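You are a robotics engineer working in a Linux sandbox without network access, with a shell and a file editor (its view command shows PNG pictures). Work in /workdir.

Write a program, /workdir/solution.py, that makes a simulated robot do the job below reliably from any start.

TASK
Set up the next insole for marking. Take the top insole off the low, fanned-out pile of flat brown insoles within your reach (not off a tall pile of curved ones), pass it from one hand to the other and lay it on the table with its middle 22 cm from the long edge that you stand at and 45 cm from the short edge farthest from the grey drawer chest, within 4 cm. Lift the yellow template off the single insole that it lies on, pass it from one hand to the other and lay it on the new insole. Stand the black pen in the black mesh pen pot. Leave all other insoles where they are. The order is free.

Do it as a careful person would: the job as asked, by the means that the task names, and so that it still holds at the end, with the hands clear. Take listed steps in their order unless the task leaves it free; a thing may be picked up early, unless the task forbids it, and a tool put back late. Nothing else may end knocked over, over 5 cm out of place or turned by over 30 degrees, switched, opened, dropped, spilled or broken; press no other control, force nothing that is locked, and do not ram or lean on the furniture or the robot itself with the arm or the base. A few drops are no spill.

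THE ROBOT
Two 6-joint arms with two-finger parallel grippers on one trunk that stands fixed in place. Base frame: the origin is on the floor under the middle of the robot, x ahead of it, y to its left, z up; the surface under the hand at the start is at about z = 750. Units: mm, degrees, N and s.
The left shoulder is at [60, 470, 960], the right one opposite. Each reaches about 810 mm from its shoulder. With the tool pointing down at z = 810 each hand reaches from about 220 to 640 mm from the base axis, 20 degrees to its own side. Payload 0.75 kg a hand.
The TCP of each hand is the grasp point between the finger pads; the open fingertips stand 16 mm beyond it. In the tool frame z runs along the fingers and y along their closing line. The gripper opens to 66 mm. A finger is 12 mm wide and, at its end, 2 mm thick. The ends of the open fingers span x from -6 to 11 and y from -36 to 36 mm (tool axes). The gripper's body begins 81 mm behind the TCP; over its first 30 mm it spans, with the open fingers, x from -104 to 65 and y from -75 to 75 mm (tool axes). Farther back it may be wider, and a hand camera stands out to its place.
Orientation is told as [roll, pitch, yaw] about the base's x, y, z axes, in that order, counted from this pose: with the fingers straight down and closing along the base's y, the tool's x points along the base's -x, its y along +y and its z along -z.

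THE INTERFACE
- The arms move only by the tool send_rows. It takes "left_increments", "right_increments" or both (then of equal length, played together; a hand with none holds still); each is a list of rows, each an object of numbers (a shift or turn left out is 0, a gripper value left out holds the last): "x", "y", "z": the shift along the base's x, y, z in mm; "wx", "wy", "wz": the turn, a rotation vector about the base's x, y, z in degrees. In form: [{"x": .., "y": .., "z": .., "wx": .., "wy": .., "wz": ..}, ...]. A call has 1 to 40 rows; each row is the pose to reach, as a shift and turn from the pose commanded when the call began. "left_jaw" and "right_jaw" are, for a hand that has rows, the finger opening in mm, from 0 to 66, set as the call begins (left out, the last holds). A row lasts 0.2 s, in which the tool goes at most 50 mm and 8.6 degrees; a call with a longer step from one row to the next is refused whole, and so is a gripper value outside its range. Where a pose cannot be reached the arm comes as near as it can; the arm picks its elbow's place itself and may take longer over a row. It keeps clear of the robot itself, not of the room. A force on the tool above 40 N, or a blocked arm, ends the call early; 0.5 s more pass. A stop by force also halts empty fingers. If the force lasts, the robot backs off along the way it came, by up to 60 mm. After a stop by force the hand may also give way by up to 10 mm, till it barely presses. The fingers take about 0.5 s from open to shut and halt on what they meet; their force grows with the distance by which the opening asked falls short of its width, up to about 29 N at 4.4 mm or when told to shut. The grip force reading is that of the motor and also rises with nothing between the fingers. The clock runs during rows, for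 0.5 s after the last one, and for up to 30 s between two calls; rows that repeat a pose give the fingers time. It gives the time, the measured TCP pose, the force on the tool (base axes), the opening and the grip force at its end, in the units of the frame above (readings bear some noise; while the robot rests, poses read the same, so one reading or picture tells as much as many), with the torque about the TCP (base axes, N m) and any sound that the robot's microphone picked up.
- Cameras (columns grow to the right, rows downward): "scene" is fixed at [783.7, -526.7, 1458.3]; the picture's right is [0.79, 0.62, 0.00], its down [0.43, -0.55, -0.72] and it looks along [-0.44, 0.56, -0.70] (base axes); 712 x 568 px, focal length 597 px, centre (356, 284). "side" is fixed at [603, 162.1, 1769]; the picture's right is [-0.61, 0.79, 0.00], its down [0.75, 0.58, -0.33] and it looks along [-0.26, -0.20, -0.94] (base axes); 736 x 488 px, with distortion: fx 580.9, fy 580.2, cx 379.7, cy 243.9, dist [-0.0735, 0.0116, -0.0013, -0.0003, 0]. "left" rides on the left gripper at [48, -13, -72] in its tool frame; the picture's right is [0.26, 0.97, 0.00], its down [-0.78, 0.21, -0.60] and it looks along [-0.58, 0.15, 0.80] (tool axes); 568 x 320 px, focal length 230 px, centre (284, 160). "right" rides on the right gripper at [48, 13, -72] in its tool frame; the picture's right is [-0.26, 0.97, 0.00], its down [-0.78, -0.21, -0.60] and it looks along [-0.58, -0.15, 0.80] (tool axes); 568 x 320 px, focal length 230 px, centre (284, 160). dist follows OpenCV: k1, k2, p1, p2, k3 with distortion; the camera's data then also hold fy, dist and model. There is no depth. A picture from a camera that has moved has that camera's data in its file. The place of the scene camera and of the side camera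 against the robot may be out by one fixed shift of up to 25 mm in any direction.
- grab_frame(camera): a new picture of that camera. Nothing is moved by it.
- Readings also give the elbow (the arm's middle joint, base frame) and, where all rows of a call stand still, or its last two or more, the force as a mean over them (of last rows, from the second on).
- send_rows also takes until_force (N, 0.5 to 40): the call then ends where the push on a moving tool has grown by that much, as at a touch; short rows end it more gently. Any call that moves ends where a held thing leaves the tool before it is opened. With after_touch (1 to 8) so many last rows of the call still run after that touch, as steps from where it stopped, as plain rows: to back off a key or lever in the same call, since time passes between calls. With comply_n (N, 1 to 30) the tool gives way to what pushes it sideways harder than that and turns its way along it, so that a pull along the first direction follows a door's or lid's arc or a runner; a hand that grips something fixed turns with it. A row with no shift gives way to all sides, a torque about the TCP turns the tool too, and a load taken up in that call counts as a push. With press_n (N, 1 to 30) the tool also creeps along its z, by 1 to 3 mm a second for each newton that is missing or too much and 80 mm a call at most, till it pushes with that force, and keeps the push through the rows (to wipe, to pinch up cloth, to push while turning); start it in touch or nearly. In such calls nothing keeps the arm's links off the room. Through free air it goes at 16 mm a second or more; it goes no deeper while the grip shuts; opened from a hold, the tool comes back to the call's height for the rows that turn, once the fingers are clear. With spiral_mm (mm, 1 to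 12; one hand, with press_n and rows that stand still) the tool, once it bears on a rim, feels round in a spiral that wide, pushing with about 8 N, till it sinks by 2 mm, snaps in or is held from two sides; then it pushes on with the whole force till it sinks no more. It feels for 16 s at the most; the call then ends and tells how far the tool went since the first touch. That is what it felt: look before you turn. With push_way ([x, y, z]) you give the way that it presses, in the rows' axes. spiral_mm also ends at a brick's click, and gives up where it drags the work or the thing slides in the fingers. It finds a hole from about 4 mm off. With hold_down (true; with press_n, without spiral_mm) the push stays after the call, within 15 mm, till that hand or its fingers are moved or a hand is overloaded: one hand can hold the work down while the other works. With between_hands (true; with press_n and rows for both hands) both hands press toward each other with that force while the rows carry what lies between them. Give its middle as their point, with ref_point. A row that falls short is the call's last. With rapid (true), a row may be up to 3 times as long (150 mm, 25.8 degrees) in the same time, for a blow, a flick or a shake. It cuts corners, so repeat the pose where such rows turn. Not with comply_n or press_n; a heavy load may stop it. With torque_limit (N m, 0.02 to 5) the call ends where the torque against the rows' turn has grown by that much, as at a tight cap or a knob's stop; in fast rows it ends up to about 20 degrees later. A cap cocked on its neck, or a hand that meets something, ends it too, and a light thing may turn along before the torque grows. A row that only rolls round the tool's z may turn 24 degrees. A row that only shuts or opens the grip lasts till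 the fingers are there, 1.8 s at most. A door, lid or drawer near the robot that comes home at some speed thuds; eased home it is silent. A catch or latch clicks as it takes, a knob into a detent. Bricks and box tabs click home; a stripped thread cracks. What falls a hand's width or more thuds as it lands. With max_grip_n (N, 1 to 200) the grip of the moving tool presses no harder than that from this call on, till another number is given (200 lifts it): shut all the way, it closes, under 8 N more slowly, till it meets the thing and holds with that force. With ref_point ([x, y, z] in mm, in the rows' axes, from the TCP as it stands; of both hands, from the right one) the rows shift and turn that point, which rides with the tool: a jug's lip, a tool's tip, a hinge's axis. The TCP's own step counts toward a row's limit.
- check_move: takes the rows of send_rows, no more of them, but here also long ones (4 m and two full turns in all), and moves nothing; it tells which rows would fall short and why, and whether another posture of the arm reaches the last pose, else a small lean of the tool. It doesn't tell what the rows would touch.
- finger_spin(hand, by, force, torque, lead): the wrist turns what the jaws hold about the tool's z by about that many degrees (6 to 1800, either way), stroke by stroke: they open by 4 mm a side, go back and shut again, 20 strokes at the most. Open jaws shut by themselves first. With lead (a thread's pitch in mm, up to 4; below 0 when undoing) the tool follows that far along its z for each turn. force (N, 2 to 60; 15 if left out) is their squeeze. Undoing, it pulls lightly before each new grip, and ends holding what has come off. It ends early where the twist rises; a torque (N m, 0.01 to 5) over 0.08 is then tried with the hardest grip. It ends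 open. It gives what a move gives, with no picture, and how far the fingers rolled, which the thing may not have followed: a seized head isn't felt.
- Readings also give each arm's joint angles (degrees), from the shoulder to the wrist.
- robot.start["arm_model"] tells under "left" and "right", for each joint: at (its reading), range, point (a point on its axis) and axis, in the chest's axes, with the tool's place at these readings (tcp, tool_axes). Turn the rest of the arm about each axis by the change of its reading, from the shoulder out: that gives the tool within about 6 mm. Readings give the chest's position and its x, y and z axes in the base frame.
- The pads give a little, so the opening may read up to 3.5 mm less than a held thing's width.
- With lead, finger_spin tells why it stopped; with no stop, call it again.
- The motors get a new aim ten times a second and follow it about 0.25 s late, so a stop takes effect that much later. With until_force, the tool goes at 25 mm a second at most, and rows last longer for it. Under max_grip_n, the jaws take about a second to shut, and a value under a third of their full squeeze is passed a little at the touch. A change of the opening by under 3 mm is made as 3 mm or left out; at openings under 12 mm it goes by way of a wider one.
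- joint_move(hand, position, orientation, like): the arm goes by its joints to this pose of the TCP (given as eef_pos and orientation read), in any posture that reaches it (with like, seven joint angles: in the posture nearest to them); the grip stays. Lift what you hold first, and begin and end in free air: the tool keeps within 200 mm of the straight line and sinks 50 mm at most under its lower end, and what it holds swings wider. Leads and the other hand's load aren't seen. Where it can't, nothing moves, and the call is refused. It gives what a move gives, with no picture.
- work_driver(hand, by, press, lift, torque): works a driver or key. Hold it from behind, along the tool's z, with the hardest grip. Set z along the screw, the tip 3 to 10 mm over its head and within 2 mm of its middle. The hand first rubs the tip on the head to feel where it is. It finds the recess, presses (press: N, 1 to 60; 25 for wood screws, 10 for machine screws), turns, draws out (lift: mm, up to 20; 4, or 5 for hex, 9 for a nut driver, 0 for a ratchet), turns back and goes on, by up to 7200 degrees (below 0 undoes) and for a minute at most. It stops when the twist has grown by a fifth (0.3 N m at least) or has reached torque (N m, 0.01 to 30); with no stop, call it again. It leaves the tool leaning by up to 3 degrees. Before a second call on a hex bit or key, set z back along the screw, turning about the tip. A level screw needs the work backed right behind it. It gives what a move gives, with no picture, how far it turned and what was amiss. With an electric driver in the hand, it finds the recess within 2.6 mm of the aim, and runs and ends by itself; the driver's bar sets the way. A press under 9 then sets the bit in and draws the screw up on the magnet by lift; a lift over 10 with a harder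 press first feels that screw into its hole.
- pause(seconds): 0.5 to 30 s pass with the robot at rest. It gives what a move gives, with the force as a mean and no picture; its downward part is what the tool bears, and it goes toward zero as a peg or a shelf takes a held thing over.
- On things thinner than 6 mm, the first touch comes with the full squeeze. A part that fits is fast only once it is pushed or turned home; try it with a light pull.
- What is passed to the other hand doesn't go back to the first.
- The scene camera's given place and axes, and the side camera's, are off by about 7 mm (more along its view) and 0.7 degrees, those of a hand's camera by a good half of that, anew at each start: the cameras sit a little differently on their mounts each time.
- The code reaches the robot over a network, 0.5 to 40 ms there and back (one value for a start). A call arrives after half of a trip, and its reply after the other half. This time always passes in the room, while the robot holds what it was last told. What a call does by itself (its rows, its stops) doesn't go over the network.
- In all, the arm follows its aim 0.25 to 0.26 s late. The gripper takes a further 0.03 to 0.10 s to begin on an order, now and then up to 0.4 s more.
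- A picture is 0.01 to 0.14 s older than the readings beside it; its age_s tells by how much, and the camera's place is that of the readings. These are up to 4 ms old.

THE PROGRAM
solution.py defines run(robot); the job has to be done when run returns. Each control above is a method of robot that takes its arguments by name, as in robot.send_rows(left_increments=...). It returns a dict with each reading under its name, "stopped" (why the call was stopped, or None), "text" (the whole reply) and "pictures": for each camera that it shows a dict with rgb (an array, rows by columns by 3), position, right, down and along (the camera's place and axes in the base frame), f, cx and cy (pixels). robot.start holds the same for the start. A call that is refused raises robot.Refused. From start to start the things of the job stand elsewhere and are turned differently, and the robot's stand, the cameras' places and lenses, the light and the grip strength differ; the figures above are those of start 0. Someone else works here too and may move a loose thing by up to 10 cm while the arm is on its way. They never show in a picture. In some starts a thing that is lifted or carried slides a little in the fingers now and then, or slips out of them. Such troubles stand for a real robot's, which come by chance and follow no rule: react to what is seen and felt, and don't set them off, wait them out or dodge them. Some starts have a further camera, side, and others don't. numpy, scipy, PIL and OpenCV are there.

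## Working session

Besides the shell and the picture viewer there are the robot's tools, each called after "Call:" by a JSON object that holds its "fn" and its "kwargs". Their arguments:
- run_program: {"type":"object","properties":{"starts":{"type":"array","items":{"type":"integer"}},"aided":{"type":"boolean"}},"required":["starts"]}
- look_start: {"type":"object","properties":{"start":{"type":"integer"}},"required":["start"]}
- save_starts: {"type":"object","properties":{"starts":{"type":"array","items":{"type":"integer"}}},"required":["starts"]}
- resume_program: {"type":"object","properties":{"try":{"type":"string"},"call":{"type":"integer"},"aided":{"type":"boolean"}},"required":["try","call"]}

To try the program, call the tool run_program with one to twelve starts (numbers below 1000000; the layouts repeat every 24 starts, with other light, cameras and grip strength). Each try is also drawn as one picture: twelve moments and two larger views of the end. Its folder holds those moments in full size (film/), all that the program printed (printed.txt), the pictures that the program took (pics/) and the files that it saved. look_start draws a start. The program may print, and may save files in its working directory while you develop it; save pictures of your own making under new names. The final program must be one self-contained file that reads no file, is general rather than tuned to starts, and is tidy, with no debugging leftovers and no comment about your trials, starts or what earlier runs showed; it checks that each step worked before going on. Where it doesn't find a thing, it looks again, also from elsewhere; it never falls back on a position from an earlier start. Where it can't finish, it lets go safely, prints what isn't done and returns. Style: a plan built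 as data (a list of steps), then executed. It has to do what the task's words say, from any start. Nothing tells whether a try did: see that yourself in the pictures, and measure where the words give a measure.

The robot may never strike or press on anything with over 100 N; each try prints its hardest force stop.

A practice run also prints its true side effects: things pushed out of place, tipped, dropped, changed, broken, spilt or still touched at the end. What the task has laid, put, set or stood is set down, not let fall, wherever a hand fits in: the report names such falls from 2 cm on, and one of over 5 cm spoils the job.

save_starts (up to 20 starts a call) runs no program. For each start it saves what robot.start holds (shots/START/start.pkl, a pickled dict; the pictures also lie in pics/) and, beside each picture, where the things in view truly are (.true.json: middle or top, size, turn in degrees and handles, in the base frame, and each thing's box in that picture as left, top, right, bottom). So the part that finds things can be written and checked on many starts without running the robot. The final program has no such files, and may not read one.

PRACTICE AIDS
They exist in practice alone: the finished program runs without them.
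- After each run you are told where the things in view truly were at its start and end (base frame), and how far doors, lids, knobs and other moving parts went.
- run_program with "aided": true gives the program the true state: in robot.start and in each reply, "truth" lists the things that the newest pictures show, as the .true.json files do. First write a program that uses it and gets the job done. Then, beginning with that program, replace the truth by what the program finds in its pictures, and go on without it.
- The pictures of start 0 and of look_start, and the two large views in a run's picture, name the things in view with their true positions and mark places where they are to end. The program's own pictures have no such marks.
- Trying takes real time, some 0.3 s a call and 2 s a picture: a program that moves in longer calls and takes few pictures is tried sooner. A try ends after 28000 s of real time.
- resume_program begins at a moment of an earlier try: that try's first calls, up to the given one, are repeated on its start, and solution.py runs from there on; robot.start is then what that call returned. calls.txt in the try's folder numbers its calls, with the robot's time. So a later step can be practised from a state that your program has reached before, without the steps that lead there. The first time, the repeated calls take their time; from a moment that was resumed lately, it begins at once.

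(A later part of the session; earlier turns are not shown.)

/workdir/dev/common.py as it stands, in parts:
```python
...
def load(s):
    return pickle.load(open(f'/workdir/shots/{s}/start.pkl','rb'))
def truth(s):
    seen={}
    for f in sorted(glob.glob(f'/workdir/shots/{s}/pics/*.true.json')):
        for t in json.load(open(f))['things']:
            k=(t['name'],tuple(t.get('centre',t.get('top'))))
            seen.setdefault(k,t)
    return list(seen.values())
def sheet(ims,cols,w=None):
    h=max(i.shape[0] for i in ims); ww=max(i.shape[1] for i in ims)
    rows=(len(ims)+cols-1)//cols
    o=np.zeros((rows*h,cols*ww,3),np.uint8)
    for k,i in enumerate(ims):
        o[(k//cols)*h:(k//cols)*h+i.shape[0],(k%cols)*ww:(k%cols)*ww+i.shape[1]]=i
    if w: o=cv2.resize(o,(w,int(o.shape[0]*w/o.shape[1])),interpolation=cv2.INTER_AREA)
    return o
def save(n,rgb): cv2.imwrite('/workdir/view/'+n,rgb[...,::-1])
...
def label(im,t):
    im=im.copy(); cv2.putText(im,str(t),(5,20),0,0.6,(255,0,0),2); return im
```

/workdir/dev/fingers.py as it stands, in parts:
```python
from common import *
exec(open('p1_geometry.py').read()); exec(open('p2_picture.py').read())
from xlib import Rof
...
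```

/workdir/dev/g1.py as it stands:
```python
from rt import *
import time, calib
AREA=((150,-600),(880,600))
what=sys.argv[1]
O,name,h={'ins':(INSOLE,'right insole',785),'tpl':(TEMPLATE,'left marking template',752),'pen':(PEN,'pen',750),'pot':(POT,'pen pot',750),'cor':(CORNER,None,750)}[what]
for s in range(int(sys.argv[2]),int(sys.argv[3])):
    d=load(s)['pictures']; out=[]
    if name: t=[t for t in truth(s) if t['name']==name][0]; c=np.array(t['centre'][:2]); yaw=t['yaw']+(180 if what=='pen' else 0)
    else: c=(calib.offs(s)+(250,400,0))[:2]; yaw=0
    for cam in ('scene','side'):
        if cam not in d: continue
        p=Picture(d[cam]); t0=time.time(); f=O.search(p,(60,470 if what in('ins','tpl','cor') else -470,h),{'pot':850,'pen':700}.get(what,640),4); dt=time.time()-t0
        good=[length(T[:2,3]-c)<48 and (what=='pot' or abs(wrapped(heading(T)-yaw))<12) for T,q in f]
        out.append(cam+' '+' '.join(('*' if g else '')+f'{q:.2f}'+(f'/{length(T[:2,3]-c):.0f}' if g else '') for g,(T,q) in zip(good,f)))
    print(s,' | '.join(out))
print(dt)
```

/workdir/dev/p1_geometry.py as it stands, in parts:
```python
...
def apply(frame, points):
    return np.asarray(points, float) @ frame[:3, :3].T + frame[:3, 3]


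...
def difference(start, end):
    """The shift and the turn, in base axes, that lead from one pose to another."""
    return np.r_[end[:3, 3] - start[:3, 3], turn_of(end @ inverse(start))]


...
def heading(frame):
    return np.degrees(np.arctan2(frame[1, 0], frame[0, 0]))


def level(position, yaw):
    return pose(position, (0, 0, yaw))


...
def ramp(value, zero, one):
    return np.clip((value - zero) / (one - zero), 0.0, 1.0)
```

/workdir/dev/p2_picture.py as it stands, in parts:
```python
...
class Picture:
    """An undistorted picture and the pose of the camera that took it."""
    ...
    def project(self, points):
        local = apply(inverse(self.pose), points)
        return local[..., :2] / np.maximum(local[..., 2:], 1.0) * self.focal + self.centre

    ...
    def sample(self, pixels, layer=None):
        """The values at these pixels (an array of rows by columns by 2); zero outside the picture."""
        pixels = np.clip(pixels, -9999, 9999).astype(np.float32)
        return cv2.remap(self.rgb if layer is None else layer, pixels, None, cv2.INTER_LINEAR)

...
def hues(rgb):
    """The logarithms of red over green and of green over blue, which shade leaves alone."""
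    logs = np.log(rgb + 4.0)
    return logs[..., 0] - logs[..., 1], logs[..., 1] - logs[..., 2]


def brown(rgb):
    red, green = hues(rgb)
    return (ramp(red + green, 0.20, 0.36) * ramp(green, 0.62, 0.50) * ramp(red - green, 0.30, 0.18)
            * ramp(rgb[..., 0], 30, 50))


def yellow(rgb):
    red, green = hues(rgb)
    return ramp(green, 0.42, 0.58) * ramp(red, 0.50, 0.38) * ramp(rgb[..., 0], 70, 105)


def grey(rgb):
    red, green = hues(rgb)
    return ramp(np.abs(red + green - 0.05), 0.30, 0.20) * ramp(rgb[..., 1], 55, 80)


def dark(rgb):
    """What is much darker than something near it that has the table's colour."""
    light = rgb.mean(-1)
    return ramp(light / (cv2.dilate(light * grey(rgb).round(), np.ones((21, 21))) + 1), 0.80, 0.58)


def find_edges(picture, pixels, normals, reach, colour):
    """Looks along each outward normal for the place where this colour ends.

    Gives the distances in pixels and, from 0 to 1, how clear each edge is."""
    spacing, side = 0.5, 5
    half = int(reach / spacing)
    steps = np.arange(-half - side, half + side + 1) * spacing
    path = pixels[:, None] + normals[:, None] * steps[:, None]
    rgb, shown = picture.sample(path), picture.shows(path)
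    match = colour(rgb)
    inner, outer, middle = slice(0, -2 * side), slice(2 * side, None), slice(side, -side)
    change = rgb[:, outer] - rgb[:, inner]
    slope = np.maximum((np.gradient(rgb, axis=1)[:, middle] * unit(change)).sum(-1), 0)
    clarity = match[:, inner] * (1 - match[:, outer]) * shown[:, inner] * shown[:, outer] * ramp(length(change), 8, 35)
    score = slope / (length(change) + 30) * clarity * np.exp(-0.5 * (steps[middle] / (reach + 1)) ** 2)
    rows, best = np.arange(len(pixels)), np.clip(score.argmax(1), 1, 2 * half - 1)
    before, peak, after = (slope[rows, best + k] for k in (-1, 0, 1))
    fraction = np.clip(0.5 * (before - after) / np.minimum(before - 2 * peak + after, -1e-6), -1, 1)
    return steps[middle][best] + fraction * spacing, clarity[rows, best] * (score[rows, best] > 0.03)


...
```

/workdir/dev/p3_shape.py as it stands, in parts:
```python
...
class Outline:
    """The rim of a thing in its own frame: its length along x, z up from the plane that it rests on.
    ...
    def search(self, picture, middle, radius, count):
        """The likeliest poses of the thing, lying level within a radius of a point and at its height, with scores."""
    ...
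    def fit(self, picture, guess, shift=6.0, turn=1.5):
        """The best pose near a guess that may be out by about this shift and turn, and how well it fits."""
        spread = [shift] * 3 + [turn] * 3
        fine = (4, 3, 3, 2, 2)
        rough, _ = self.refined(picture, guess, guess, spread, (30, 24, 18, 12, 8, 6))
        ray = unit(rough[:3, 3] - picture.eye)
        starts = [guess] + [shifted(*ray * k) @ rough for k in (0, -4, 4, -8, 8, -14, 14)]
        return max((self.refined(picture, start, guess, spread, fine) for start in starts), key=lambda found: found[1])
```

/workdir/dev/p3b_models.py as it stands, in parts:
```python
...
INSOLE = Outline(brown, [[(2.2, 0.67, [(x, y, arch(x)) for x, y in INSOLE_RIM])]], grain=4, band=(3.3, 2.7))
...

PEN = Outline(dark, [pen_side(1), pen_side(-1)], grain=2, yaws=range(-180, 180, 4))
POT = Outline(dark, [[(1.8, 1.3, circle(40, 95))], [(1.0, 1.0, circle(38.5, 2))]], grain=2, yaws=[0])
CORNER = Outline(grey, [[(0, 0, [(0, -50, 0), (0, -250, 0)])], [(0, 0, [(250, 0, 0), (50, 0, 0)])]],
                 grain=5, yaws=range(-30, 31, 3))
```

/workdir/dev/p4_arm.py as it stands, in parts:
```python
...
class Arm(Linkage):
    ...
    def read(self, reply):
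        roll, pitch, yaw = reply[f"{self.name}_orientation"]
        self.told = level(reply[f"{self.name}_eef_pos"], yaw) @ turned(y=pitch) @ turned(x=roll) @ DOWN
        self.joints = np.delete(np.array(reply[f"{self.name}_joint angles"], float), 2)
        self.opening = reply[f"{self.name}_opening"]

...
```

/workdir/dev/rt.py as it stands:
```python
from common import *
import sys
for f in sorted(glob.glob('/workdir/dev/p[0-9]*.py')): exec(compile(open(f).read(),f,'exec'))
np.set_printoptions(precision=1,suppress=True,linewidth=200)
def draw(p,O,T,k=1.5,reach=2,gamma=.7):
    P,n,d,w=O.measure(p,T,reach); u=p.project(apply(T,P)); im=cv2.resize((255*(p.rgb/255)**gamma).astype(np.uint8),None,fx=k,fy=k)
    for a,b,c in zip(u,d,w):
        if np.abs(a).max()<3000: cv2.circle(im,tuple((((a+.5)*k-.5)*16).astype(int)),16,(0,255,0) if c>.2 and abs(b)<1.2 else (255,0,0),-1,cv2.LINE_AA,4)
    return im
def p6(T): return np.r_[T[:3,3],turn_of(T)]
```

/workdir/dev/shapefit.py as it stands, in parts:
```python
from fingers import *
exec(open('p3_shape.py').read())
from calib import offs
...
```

```bash
cd /workdir/dev; python3 - <<'E'
s=open('p2_picture.py').read()
a=s.index('def grey'); b=s.index('def find_edges')
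s=s[:a]+'''def grey(rgb):
    red, green = hues(rgb)
    return ramp(np.abs(red + green - 0.05), 0.34, 0.24)


def tabletop(rgb):
    """The table and the flat things on it."""
    return np.max([grey(rgb) * ramp(rgb[..., 1], 55, 80), brown(rgb), yellow(rgb)], 0)


def dark(rgb):
    """What is not as light as the bare table near it."""
    light = rgb.mean(-1) * grey(rgb)
    return ramp(light / np.maximum(cv2.dilate(light, np.ones((21, 21))), 70), 0.80, 0.58)


'''+s[b:]
open('p2_picture.py','w').write(s)
s=open('p3b_models.py').read()
s=s.replace("CORNER = Outline(grey,","CORNER = Outline(tabletop,")
open('p3b_models.py','w').write(s)
E
for w in pen pot cor; do python3 g1.py $w 0 24 > /tmp/$w.txt & done; wait; cd /tmp; paste <(cut -d'|' -f1 pen.txt) <(cut -d'|' -f1 pot.txt) cor.txt; cd /workdir/dev; cat > g2.py <<'E'
from rt import *
ims=[]
for s in (4,5,8,14,16,20):
    p=Picture(load(s)['pictures']['scene']); im=p.rgb.astype(np.uint8).copy()
    for (T,q),c in zip(INSOLE.search(p,(60,470,785),640,3),((255,0,0),(0,255,0),(0,100,255))):
        cv2.polylines(im,[p.project(apply(T,INSOLE.points)).round().astype(np.int32)],False,c,1)
    ims.append(label(im,s))
save('z.png',sheet(ims,3,2000))
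E
python3 g2.py
```

```text
0 scene *0.68/21 0.46 0.35 0.32 	0 scene *0.42/16 0.15 0.13 	0 scene 0.53 0.47 0.39 *0.34/17 | side *0.82/9 *0.58/33 0.31 0.31
1 scene *0.56/8 0.49 0.34 0.34 	1 scene *0.41/7 0.16 0.14 0.14 	1 scene 0.62 0.41 0.36 0.33 | side 0.39 0.38 *0.37/17 0.36
2 scene 0.32 0.29 0.29 0.29 	2 scene *0.52/10 0.15 0.14 0.14 	2 scene *0.41/28 0.35 0.35 0.34 | side *0.83/13 *0.44/32 0.32 0.24
3 scene *0.43/16 0.35 0.34 0.32 	3 scene *0.59/10 0.13 0.13 	3 scene 0.58 0.41 0.35 0.26 | side 0.53 0.52 0.43 0.42
4 scene *0.52/38 0.36 0.33 0.29 	4 scene *0.33/32 0.16 0.13 	4 scene 0.34 0.33 0.33 0.29 | side *0.80/23 *0.46/15 0.41 0.40
5 scene 0.37 0.35 0.33 0.31 	5 scene *0.34/28 0.18 0.16 0.14 	5 scene 0.35 *0.33/20 0.33 0.32 | side *0.68/15 *0.41/18 *0.35/41 0.31
6 scene 0.33 *0.32/23 0.31 0.30 	6 scene *0.47/14 0.15 0.15 	6 scene 0.33 *0.30/37 0.27 *0.27/6 | side 0.68 *0.51/23 0.44 *0.40/21
7 scene *0.49/11 0.43 0.33 0.30 	7 scene *0.46/9 0.16 0.14 0.13 	7 scene 0.62 0.50 *0.43/7 0.39 | side *0.58/5 0.32 0.27 0.24
8 scene *0.55/15 0.45 0.33 0.32 	8 scene *0.55/17 0.18 0.16 	8 scene 0.62 0.55 *0.54/13 0.48 | side *0.36/34 0.32 *0.32/10 *0.30/23
9 scene *0.35/31 0.35 0.33 0.32 	9 scene *0.29/35 0.13 0.13 0.12 	9 scene *0.41/13 0.35 0.33 0.33 | side 0.32 0.31 0.30 *0.29/10
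10 scene *0.62/17 0.46 0.36 0.29 	10 scene *0.44/17 0.15 0.14 0.14 	10 scene *0.67/21 0.61 0.45 *0.44/15 | side *0.85/19 *0.42/31 0.40 0.27
11 scene *0.55/30 0.49 0.37 0.30 	11 scene *0.46/36 0.18 0.17 0.16 	11 scene *0.44/13 *0.38/31 0.28 0.25 | side 0.60 0.54 0.47 *0.45/23
12 scene *0.62/18 0.44 0.35 0.33 	12 scene *0.36/12 0.18 0.15 0.15 	12 scene 0.51 0.41 *0.35/12 0.32 | side *0.85/17 *0.60/38 *0.44/20 0.42
13 scene *0.35/23 0.35 0.35 0.35 	13 scene *0.45/16 0.17 0.17 0.15 	13 scene *0.85/31 *0.64/20 0.43 0.36 | side *0.69/10 0.63 0.58 0.49
14 scene *0.39/20 0.36 0.34 0.30 	14 scene *0.28/15 0.14 0.13 0.12 	14 scene 0.40 0.36 0.34 *0.32/13 | side *0.82/23 *0.60/30 0.37 0.37
15 scene *0.90/32 0.73 0.39 0.39 	15 scene *0.37/27 0.17 0.14 	15 scene *0.60/38 0.52 0.50 0.49 | side *0.83/13 *0.42/26 0.39 0.22
16 scene *0.36/35 0.31 0.29 0.29 	16 scene *0.28/29 0.14 0.14 	16 scene *0.46/27 0.40 0.38 0.36 | side *0.81/17 *0.53/28 *0.40/42 0.28
17 scene *0.37/9 0.33 0.31 0.31 	17 scene *0.41/9 0.13 0.12 0.12 	17 scene 0.60 0.46 0.32 0.31 | side *0.65/7 *0.52/31 0.35 0.29
18 scene *0.75/21 0.62 0.38 0.35 	18 scene *0.62/14 	18 scene 0.51 0.48 *0.42/26 0.39 | side *0.80/20 *0.56/19 0.32 0.25
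19 scene *0.49/25 0.40 0.30 0.29 	19 scene *0.25/26 0.17 0.14 	19 scene 0.54 0.37 0.30 *0.29/12 | side *0.73/9 *0.39/45 *0.38/30 0.30
20 scene 0.34 0.32 0.31 0.29 	20 scene *0.37/6 0.19 0.15 	20 scene *0.47/3 0.33 0.30 0.28 | side *0.52/9 0.40 *0.36/30 0.35
21 scene *0.60/10 0.42 0.36 0.36 	21 scene *0.46/13 *0.15/39 0.13 	21 scene 0.61 0.50 0.43 *0.41/20 | side *0.48/3 *0.32/23 0.32 0.30
22 scene 0.29 *0.28/23 *0.27/21 0.26 	22 scene *0.39/10 0.15 0.14 	22 scene *0.52/9 *0.34/38 0.31 0.26 | side *0.59/5 *0.44/24 *0.38/28 0.28
23 scene *0.37/22 0.35 0.31 0.30 	23 scene *0.50/23 0.13 	23 scene 0.56 0.36 0.32 0.32 | side *0.64/20 *0.35/31 *0.31/30 0.26
2.137542724609375	0.2834513187408447	0.20558428764343262
```

View /workdir/view/z.png

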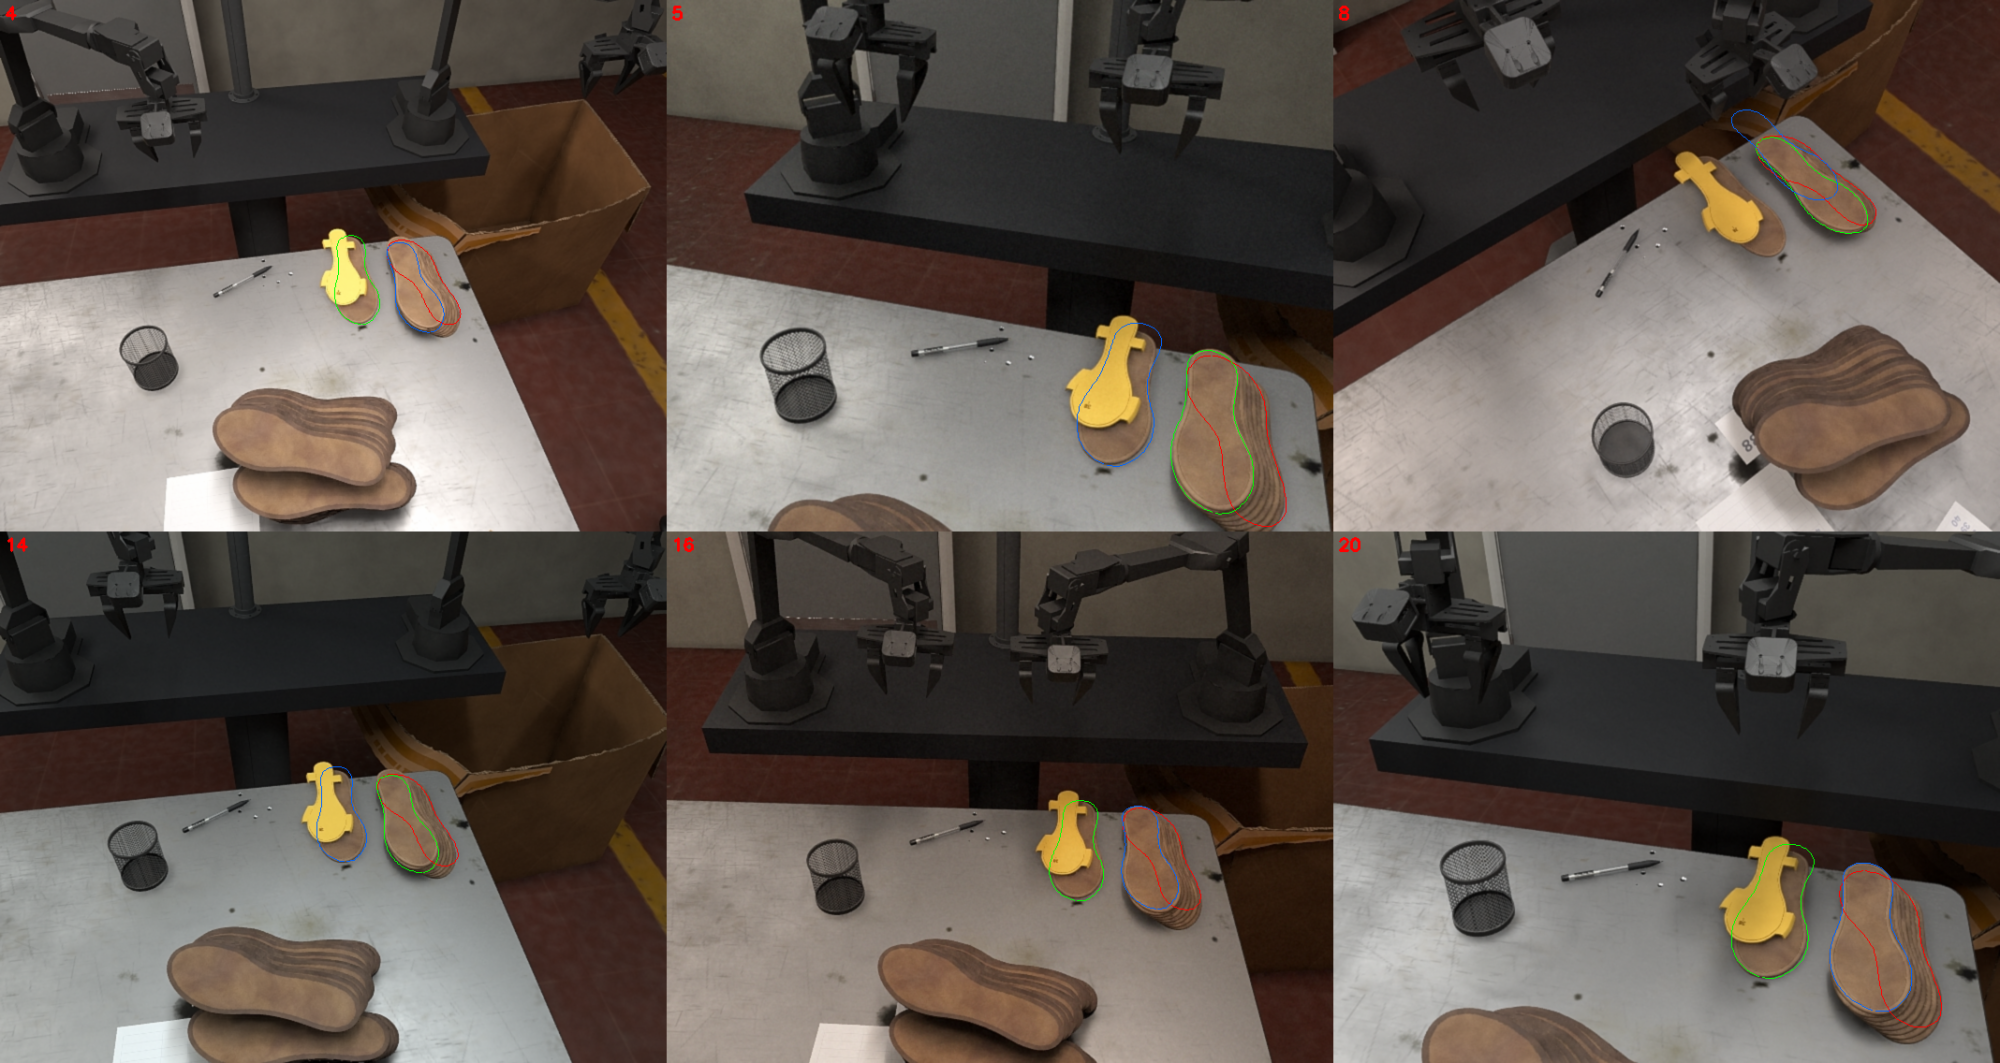

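```bash
cd /workdir/dev; python3 - <<'E'
s=open('p2_picture.py').read()
s=s.replace("return np.max([grey(rgb) * ramp(rgb[..., 1], 55, 80), brown(rgb), yellow(rgb)], 0)","return np.maximum(ramp(rgb[..., 2], 45, 72), yellow(rgb) * ramp(rgb[..., 0], 140, 170))")
open('p2_picture.py','w').write(s)
s=open('p3b_models.py').read()
s=s.replace("grain=2, yaws=range(-180, 180, 4))","grain=3, yaws=range(-180, 180, 4))")
open('p3b_models.py','w').write(s)
E
for w in pen cor; do python3 g1.py $w 0 40 > /tmp/$w.txt & done; wait; cd /tmp; paste <(cut -d'|' -f1 pen.txt) cor.txt
```

```text
0 scene *0.52/22 0.44 0.43 0.38 	0 scene *0.85/23 0.60 *0.58/20 0.55 | side *0.82/12 *0.42/37 *0.41/17 0.40
1 scene *0.45/9 0.42 0.39 0.37 	1 scene *0.87/12 0.57 0.53 *0.48/25 | side *0.34/22 0.33 0.32 0.32
2 scene 0.34 0.34 0.32 0.32 	2 scene *0.57/28 0.38 0.35 0.32 | side *0.89/14 0.43 *0.37/34 *0.35/41
3 scene *0.36/34 0.34 0.34 0.31 	3 scene *0.73/21 0.63 *0.62/38 0.59 | side *0.65/23 0.50 *0.46/30 0.41
4 scene *0.53/36 0.40 0.36 0.36 	4 scene *0.73/46 0.41 *0.38/48 0.32 | side *0.89/27 *0.59/17 0.42 0.27
5 scene 0.33 0.33 0.33 0.33 	5 scene *0.66/20 *0.39/43 0.29 *0.27/24 | side *0.72/13 *0.56/32 0.42 0.41
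6 scene 0.35 0.32 0.31 0.30 	6 scene *0.88/5 *0.40/27 0.34 0.26 | side *0.46/19 *0.40/8 0.36 0.35
7 scene *0.54/7 0.46 *0.37/27 0.34 	7 scene *0.81/7 0.59 0.55 *0.47/30 | side *0.68/6 *0.60/20 *0.35/33 0.35
8 scene *0.51/18 0.49 0.32 0.31 	8 scene *0.92/23 0.59 *0.55/6 0.46 | side *0.55/14 *0.49/31 0.36 0.35
9 scene 0.40 *0.35/28 0.34 *0.34/33 	9 scene *0.52/18 0.50 0.38 0.36 | side 0.36 0.36 *0.35/34 0.32
10 scene *0.45/16 0.37 0.32 0.31 	10 scene *0.91/8 0.64 *0.55/34 0.49 | side *0.91/14 *0.59/41 *0.42/31 0.38
11 scene 0.58 *0.52/30 0.41 0.33 	11 scene *0.48/7 0.39 *0.38/34 0.37 | side *0.90/19 *0.58/14 0.43 *0.41/47
12 scene *0.53/17 0.46 0.38 0.35 	12 scene *0.80/13 0.56 *0.54/26 0.49 | side *0.81/18 *0.53/10 0.41 0.31
13 scene 0.33 0.32 0.31 0.28 	13 scene *0.87/31 *0.69/20 0.42 0.31 | side *0.70/9 *0.58/35 *0.44/23 0.41
14 scene 0.34 0.34 0.32 0.31 	14 scene *0.66/15 *0.42/39 *0.38/32 0.35 | side *0.90/18 *0.58/25 *0.42/42 0.41
15 scene *0.81/32 0.73 0.41 0.40 	15 scene *0.89/47 *0.59/30 0.54 0.41 | side *0.89/13 *0.62/17 *0.42/48 0.29
16 scene 0.31 *0.31/34 0.30 0.29 	16 scene *0.60/21 0.39 *0.38/7 0.36 | side *0.91/14 *0.56/25 0.37 0.37
17 scene 0.38 0.35 0.34 0.34 	17 scene 0.63 *0.53/35 0.50 *0.46/24 | side *0.76/27 *0.54/5 0.42 0.34
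18 scene *0.69/23 0.58 0.37 0.35 	18 scene *0.70/35 0.61 0.45 0.40 | side *0.87/25 0.44 *0.42/24 0.35
19 scene *0.39/25 0.37 0.34 0.34 	19 scene *0.74/23 0.55 0.48 *0.48/5 | side *0.83/9 *0.42/26 *0.39/45 0.32
20 scene 0.35 0.34 0.33 0.31 	20 scene *0.51/2 *0.35/30 0.30 0.28 | side *0.48/9 0.36 0.34 *0.32/30
21 scene *0.50/16 0.48 0.45 0.41 	21 scene *0.84/26 0.59 0.55 *0.52/28 | side *0.55/9 *0.44/17 0.42 0.35
22 scene 0.29 0.28 0.28 0.27 	22 scene *0.81/10 *0.42/38 0.33 0.26 | side *0.90/6 *0.42/31 *0.42/40 0.39
23 scene 0.40 0.38 0.34 0.33 	23 scene 0.67 *0.57/33 0.50 0.49 | side *0.66/20 0.38 *0.37/31 *0.33/30
24 scene 0.36 0.33 0.33 0.31 	24 scene *0.62/24 0.37 *0.36/39 0.33 | side *0.90/3 *0.58/27 0.33 0.31
25 scene 0.44 0.42 0.34 0.33 	25 scene 0.61 *0.38/9 *0.38/29 0.33 | side *0.88/14 *0.45/38 0.44 0.42
26 scene 0.34 0.32 *0.30/28 0.30 	26 scene 0.54 *0.50/19 0.40 0.38 | side *0.75/16 *0.58/16 0.36 0.32
27 scene 0.40 0.35 0.34 0.32 	27 scene *0.63/19 0.62 0.54 0.49 | side *0.89/12 *0.55/16 *0.43/40 0.42
28 scene *0.49/25 0.44 0.41 0.40 	28 scene *0.90/26 *0.61/33 0.43 0.28 | side *0.87/30 *0.61/25 0.30 0.27
29 scene *0.39/24 0.39 0.34 0.33 	29 scene *0.67/30 0.62 *0.45/41 0.39 | side *0.91/17 *0.56/9 0.42 0.34
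30 scene *0.71/31 0.63 0.45 0.39 	30 scene *0.82/41 0.64 0.54 0.49 | side 0.65 *0.56/37 0.50 *0.42/39
31 scene *0.47/36 0.42 0.36 0.35 	31 scene *0.61/38 0.58 0.57 0.41 | side *0.81/5 *0.56/30 0.35 0.32
32 scene 0.36 *0.33/31 *0.31/16 0.31 	32 scene *0.76/20 *0.43/42 *0.39/22 0.32 | side *0.39/13 *0.38/38 0.33 0.32
33 scene 0.34 0.31 0.31 0.31 	33 scene *0.63/15 0.54 0.49 *0.44/34 | side 0.30 0.30 0.29 0.29
34 scene 0.37 0.36 0.35 0.31 	34 scene *0.81/20 *0.42/46 0.34 0.33 | side *0.37/10 *0.35/32 0.32 0.31
35 scene 0.44 0.42 *0.39/26 0.32 	35 scene 0.48 0.46 0.45 *0.40/18 | side *0.90/20 *0.57/35 0.48 0.37
36 scene 0.52 0.49 0.47 0.46 	36 scene *0.44/24 0.39 *0.37/41 0.29 | side *0.88/15 *0.40/25 *0.38/44 0.36
37 scene 0.44 0.44 0.38 0.37 	37 scene *0.80/40 *0.42/34 0.33 0.32 | side 0.52 *0.43/31 0.37 0.31
38 scene *0.86/23 0.71 0.49 0.44 	38 scene *0.89/9 0.58 *0.57/38 0.50 | side *0.88/13 *0.61/39 *0.50/17 0.36
39 scene *0.68/13 0.56 0.47 0.38 	39 scene *0.81/16 0.61 0.52 0.43 | side *0.90/10 *0.58/25 *0.42/41 0.29
1.1750311851501465	0.19637703895568848
```

```bash
cd /workdir/dev; cat > g3.py <<'E'
from rt import *
ims=[]
for s in (5,20,22,25,36,13):
    p=Picture(load(s)['pictures']['scene']); t=[t for t in truth(s) if t['name']=='pen'][0]['centre']
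    X,Y=np.meshgrid(np.arange(120,-100,-2)+t[0],np.arange(130,-130,-2)+t[1],indexing='ij')
    rgb=p.sample(p.project(np.stack([X,Y,0*X+755],-1))); d=dark(rgb)
    ims+= [label(cv2.resize(rgb.astype(np.uint8),None,fx=3,fy=3),s),cv2.resize((np.dstack([d]*3)*255).astype(np.uint8),None,fx=3,fy=3)]
    print(s,[(T[:2,3],round(heading(T)),round(q,2)) for T,q in PEN.search(p,(60,-470,750),700,3)],t)
save('z.png',sheet(ims,4))
E
python3 g3.py
```

```text
5 [(array([ 421. , -313.1]), 92, np.float32(0.33)), (array([ 403. , -385.1]), 60, np.float32(0.33)), (array([ 406. , -394.1]), 172, np.float32(0.33))] [374.0, -142.0, 755.0]
20 [(array([ 277. , -349.1]), -36, np.float32(0.35)), (array([ 280. , -328.1]), 24, np.float32(0.34)), (array([ 277. , -370.1]), 56, np.float32(0.33))] [324.0, -142.0, 755.0]
22 [(array([ 418. , -253.1]), 116, np.float32(0.29)), (array([ 337. , -118.1]), -60, np.float32(0.28)), (array([ 418. , -271.1]), 36, np.float32(0.28))] [324.0, -92.0, 755.0]
25 [(array([ 415. , -238.1]), -96, np.float32(0.44)), (array([ 409. , -235.1]), 92, np.float32(0.42)), (array([ 412. , -334.1]), 92, np.float32(0.34))] [374.0, -142.0, 755.0]
36 [(array([ 109. , -535.1]), -84, np.float32(0.52)), (array([ 460. , -139.1]), -64, np.float32(0.49)), (array([ 109. , -496.1]), -84, np.float32(0.47))] [424.0, -142.0, 755.0]
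13 [(array([ 394. , -184.1]), -68, np.float32(0.33)), (array([ 391. , -187.1]), 116, np.float32(0.32)), (array([ 103. , -460.1]), -92, np.float32(0.31))] [324.0, -92.0, 755.0]
```

View /workdir/view/z.png

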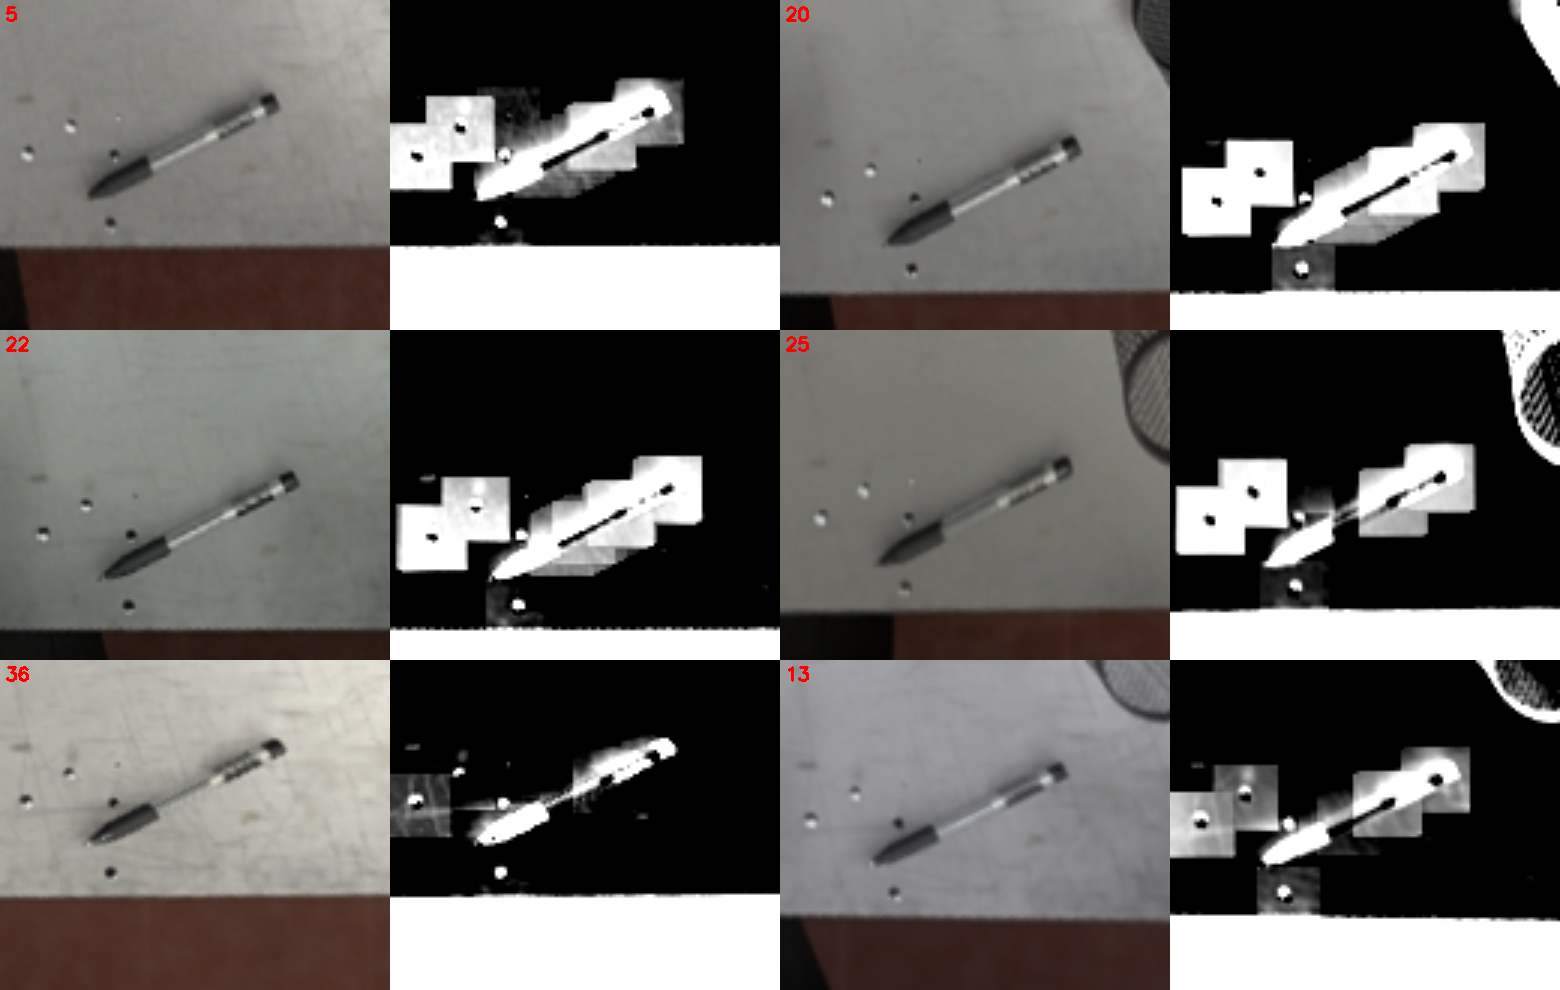

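```bash
cd /workdir/dev; python3 - <<'E'
s=open('p2_picture.py').read()
s=s.replace("""    return ramp(light / np.maximum(cv2.dilate(light, np.ones((21, 21))), 70), 0.80, 0.58)""","""    table = cv2.dilate(cv2.medianBlur(light.astype(np.uint8), 9), np.ones((17, 17)))
    return ramp(light / np.maximum(table, 70), 0.82, 0.60)""")
open('p2_picture.py','w').write(s)
s=open('p3b_models.py').read()
s=s.replace("grain=3, yaws=range(-180, 180, 4))","grain=2.5, yaws=range(-180, 180, 4))")
open('p3b_models.py','w').write(s)
E
for w in pen pot; do python3 g1.py $w 0 40 > /tmp/$w.txt & done; wait; cd /tmp; paste <(cut -d'|' -f1 pen.txt) <(cut -d'|' -f1 pot.txt)
```

```text
0 scene *0.88/23 0.65 0.40 0.36 	0 scene *0.42/16 0.13 0.13 0.12 
1 scene *0.82/5 0.66 0.41 0.37 	1 scene *0.43/7 0.17 0.15 0.14 
2 scene *0.64/18 0.38 0.37 0.36 	2 scene *0.52/12 0.15 0.15 0.14 
3 scene *0.59/15 0.49 0.40 0.37 	3 scene *0.58/10 0.13 
4 scene *0.47/34 0.42 0.37 0.35 	4 scene *0.33/32 0.16 0.13 
5 scene *0.60/28 0.49 0.39 0.38 	5 scene *0.32/28 0.18 0.16 0.14 
6 scene *0.52/15 0.49 0.41 0.36 	6 scene *0.49/16 0.16 0.15 
7 scene *0.79/10 0.70 0.41 0.36 	7 scene *0.48/9 0.14 0.14 
8 scene *0.78/16 0.69 0.39 0.36 	8 scene *0.55/17 0.17 0.16 0.16 
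9 scene *0.37/31 0.36 0.36 0.36 	9 scene *0.31/33 0.14 0.13 0.12 
10 scene *0.88/16 0.78 0.39 0.39 	10 scene *0.42/17 0.15 0.15 0.14 
11 scene *0.72/30 0.63 0.35 0.33 	11 scene *0.47/36 0.18 0.17 0.17 
12 scene *0.86/18 0.66 0.36 0.36 	12 scene *0.36/12 0.23 0.17 0.16 
13 scene 0.54 *0.53/21 0.38 0.37 	13 scene *0.46/16 0.19 0.17 0.16 
14 scene *0.68/14 0.41 0.36 0.35 	14 scene *0.28/15 0.14 0.13 
15 scene *0.89/33 0.69 0.40 0.40 	15 scene *0.38/30 0.17 0.13 
16 scene *0.59/27 0.39 0.34 0.31 	16 scene *0.28/27 0.15 0.14 0.13 
17 scene *0.57/9 0.48 0.42 0.35 	17 scene *0.40/9 0.13 0.12 
18 scene *0.79/22 0.70 0.40 0.36 	18 scene *0.56/14 
19 scene *0.60/27 0.57 0.38 0.34 	19 scene *0.28/26 0.17 0.14 0.12 
20 scene *0.57/7 0.40 0.39 0.35 	20 scene *0.38/6 0.19 0.14 
21 scene *0.85/11 0.67 0.39 0.38 	21 scene *0.46/13 *0.14/39 0.13 
22 scene *0.59/9 0.51 0.38 0.35 	22 scene *0.40/11 0.17 0.15 
23 scene *0.61/29 0.45 0.42 0.39 	23 scene *0.50/23 0.13 0.13 
24 scene *0.64/21 0.45 0.40 0.34 	24 scene *0.21/14 0.18 0.16 
25 scene *0.68/5 0.43 0.42 0.40 	25 scene *0.47/6 
26 scene *0.60/17 0.46 0.37 0.35 	26 scene *0.50/21 0.12 0.12 
27 scene *0.55/7 0.52 0.39 0.38 	27 scene *0.53/4 0.13 0.12 
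28 scene *0.73/23 0.60 0.42 0.41 	28 scene *0.42/21 0.16 0.15 
29 scene *0.49/19 0.41 0.37 0.35 	29 scene *0.36/13 0.15 
30 scene *0.82/32 0.76 0.40 0.37 	30 scene *0.47/31 0.15 0.14 0.13 
31 scene *0.78/39 0.68 0.40 0.37 	31 scene *0.45/36 0.15 0.14 0.14 
32 scene *0.55/24 0.46 0.38 0.37 	32 scene *0.48/27 0.29 0.15 
33 scene *0.65/16 0.45 0.38 0.35 	33 scene *0.43/13 0.15 0.13 
34 scene *0.60/21 0.38 0.36 0.36 	34 scene *0.40/20 0.17 0.15 0.14 
35 scene *0.54/9 0.53 0.39 0.37 	35 scene *0.42/10 0.15 0.15 0.14 
36 scene 0.58 *0.57/33 0.51 0.47 	36 scene *0.36/35 0.15 0.15 
37 scene *0.64/43 0.45 0.41 0.40 	37 scene *0.44/38 0.15 0.15 
38 scene *0.89/21 0.71 0.44 0.44 	38 scene *0.44/20 0.18 0.16 0.15 
39 scene *0.85/12 0.70 0.48 0.46 	39 scene *0.56/10 0.13 
1.496870517730713	0.1686697006225586
```

```bash
cd /workdir/dev; python3 - <<'E'
s=open('p3_shape.py').read()
s=s.replace("spread = [shift] * 3 + [turn] * 3","spread = np.r_[np.broadcast_to(shift, 3), np.broadcast_to(turn, 3)]")
open('p3_shape.py','w').write(s)
E
cat > g4.py <<'E'
from rt import *
ims=[]
for r in ('015_start2','015_start7','015_start16'):
    F,M,PICS=pickle.load(open(f'/workdir/runs/{r}/fits.pkl','rb'))
    for name,num,raw,P,us,g,T,q,tr in F:
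        p=Picture(raw); p.pose=P; p.usable=us
        for O,nm,nums in ((POT,'pen pot',(3,5,7,26,29,31,38,40,42,44)),(PEN,'pen',(3,9,11,13,15))):
            if num not in nums: continue
            c=np.array(tr[nm]['centre'])*(1,1,0)+(0,0,750); T0=level(c,117 if O is PEN else 0)
            f=O.search(p,c,140,3)
            fits=[O.fit(p,T,(10,10,8),(3,3,.01) if O is POT else (1,1,6)) for T,q in f]
            print(r[4:],num,nm,' | '.join(f'{q:.2f}>{q2:.2f}'+(f' {difference(T0,T2)}' if k==0 or q2>.6 else '') for k,((T,q),(T2,q2)) in enumerate(zip(f,fits))))
            if fits and r=='015_start16': ims.append(label(np.ascontiguousarray(draw(p,O,max(fits,key=lambda a:a[1])[0],1.15)[::-1,::-1]),num))
save('z.png',sheet(ims,3))
E
python3 g4.py
```

```text
start2 3 pen pot 0.32>0.62 [-4.2 18.9  9.3  1.5 -0.8 -0. ] | 0.15>0.18 | 0.15>0.23
start2 3 pen 0.89>0.94 [-8.4  5.  -1.5  0.1  0.   3.5] | 0.74>0.69 [  -5.7   -0.5    1.6   -0.1    0.1 -176.9] | 0.45>0.80 [ -51.6   78.2   -2.5   -0.     0.1 -176.3]
start2 5 pen pot 0.39>0.59 [-6.3  5.1  6.3  0.1 -0.2 -0. ] | 0.15>0.15 | 0.13>0.18
start2 7 pen pot 0.37>0.52 [-5.3  3.7  5.   0.2 -0.2 -0. ] | 0.13>0.19 | 0.13>0.13
start2 9 pen 0.82>0.84 [-5.5  6.3 -3.5  0.1  0.   4.4] | 0.66>0.67 [  -2.2   -3.3    1.3   -0.     0.1 -175.2] | 0.50>0.62 [ -12.2   15.5   -1.5   -0.     0.1 -175.6]
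start2 11 pen 0.65>0.95 [-1.7  0.7 -2.3  0.2  0.1  4.4] | 0.60>0.60 | 0.42>0.41
start2 13 pen 0.56>0.77 [-4.7  0.6 -0.4  0.1  0.   4.6] | 0.51>0.46 | 0.41>0.42
start2 15 pen 0.59>0.73 [-6.1  1.8 -0.3  0.1  0.   4.8] | 0.53>0.46 | 0.39>0.33
start2 26 pen pot 
start2 29 pen pot 0.14>0.72 [-4.2 -5.6  5.8 -2.1  0.  -0. ]
start2 31 pen pot 0.13>0.20 [ 79.2 -29.9  -0.3   2.2   0.1  -0. ]
start2 38 pen pot 0.21>0.50 [-6.5 -1.5 18.4 -0.5  0.4  0. ] | 0.14>0.15 | 0.12>0.19
start2 40 pen pot 0.17>0.47 [-9.2  0.7 14.2 -1.1 -1.8 -0. ] | 0.12>0.16
start2 42 pen pot 0.38>0.55 [-4.1 -5.8  7.3 -2.1 -1.   0. ] | 0.14>0.23
start2 44 pen pot 0.33>0.61 [-6.8 -2.7  4.3 -0.5 -0.9  0. ] | 0.13>0.17
start7 3 pen pot 0.40>0.66 [ -8.2 -15.1   6.3  -0.6  -0.    0. ] | 0.13>0.27
start7 3 pen 0.49>0.41 [-113.8  -49.4   -1.1    0.    -0.   115.9] | 0.47>0.40 | 0.40>0.33
start7 5 pen pot 0.39>0.61 [-3.9 -6.2  4.4  0.9 -0.1 -0. ] | 0.13>0.17
start7 7 pen pot 0.34>0.57 [-3.7 -4.4  4.   0.8  0.2 -0. ] | 0.16>0.15
start7 9 pen 0.85>0.90 [ 5.8 -2.9 -2.5  0.1  0.  -3.6] | 0.71>0.69 [ 10.  -14.4  -0.4   0.   -0.1 176.6] | 0.46>0.62 [  1.7   6.4  -2.3   0.   -0.1 176.3]
start7 11 pen 0.72>1.00 [ 3.5 -0.1 -2.   0.2  0.1 -4. ] | 0.59>0.62 [  5.2  -5.6  -1.5  -0.1   0.2 175. ] | 0.42>0.44
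start7 13 pen 0.60>0.82 [ 4.   0.1 -1.6  0.2  0.1 -4.1] | 0.45>0.42 | 0.39>0.44
start7 15 pen 0.60>0.77 [ 4.5 -0.1 -0.7  0.  -0.  -4.1] | 0.45>0.37 | 0.38>0.41
start7 26 pen pot 0.13>0.76 [ 3.8 15.4  4.2  4.3 -1.6  0. ]
start7 29 pen pot 0.13>0.69 [ 2.  12.6  3.3  4.  -0.8  0. ]
start7 31 pen pot 0.13>0.18 [ 88.8 -35.2  -2.4   2.2   0.7  -0. ]
start7 38 pen pot 0.30>0.46 [-2.3  3.1 13.4  1.1 -0.6 -0. ] | 0.15>0.18
start7 40 pen pot 0.24>0.55 [-2.9  3.8  0.9  2.6  2.6  0. ] | 0.19>0.13 | 0.13>0.24
start7 42 pen pot 0.38>0.61 [-2.5 10.1 15.5  0.6 -3.3  0. ] | 0.16>0.23
start7 44 pen pot 0.31>0.55 [ 4.5 -7.2  6.1  0.3 -0.6  0. ] | 0.13>0.31 | 0.13>0.19
start16 3 pen pot 0.39>0.68 [-15.8  24.6  13.8   3.2  -1.7   0. ] | 0.14>0.15
start16 3 pen 0.63>0.84 [-10.8  37.8   2.    0.1   0.   -2.1] | 0.55>0.63 [-16.4  50.1   0.7   0.1  -0.1 178. ] | 0.43>0.42
start16 5 pen pot 0.33>0.60 [-7.1 13.6  7.8  3.4 -1.   0. ] | 0.14>0.12
start16 7 pen pot 0.35>0.58 [-4.   9.2  5.1  3.1 -1.  -0. ] | 0.15>0.20
start16 9 pen 0.84>0.83 [-7.6 15.   1.8  0.2  0.1 -4.5] | 0.70>0.71 [ -4.9  11.3  -1.6  -0.    0.  175.5] | 0.46>0.40
start16 11 pen 0.74>0.81 [ 1.4 10.   6.5  0.3  0.1 -4.1] | 0.67>0.49 | 0.41>0.39
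start16 13 pen 0.55>0.64 [-1.5 22.2  2.3  0.2  0.1 -5.2] | 0.49>0.39 | 0.39>0.34
start16 15 pen 0.54>0.64 [-1.8 22.5  4.6 -0.1 -0.1 -5.7] | 0.42>0.37 | 0.42>0.33
start16 26 pen pot 
start16 29 pen pot 
start16 31 pen pot 0.13>0.15 [105.   15.3  -3.5   1.1  -1.5   0. ]
start16 38 pen pot 0.32>0.57 [-14.3 -14.6   7.    4.6  -1.3   0. ]
start16 40 pen pot 0.34>0.58 [-17.9 -16.2  -2.6   1.4  -3.    0. ] | 0.12>0.24
start16 42 pen pot 0.52>0.65 [-23.9  -4.9   5.    2.   -1.5   0. ]
start16 44 pen pot 0.28>0.61 [-2.  14.4 12.5  4.2 -0.6 -0. ] | 0.15>0.23
```

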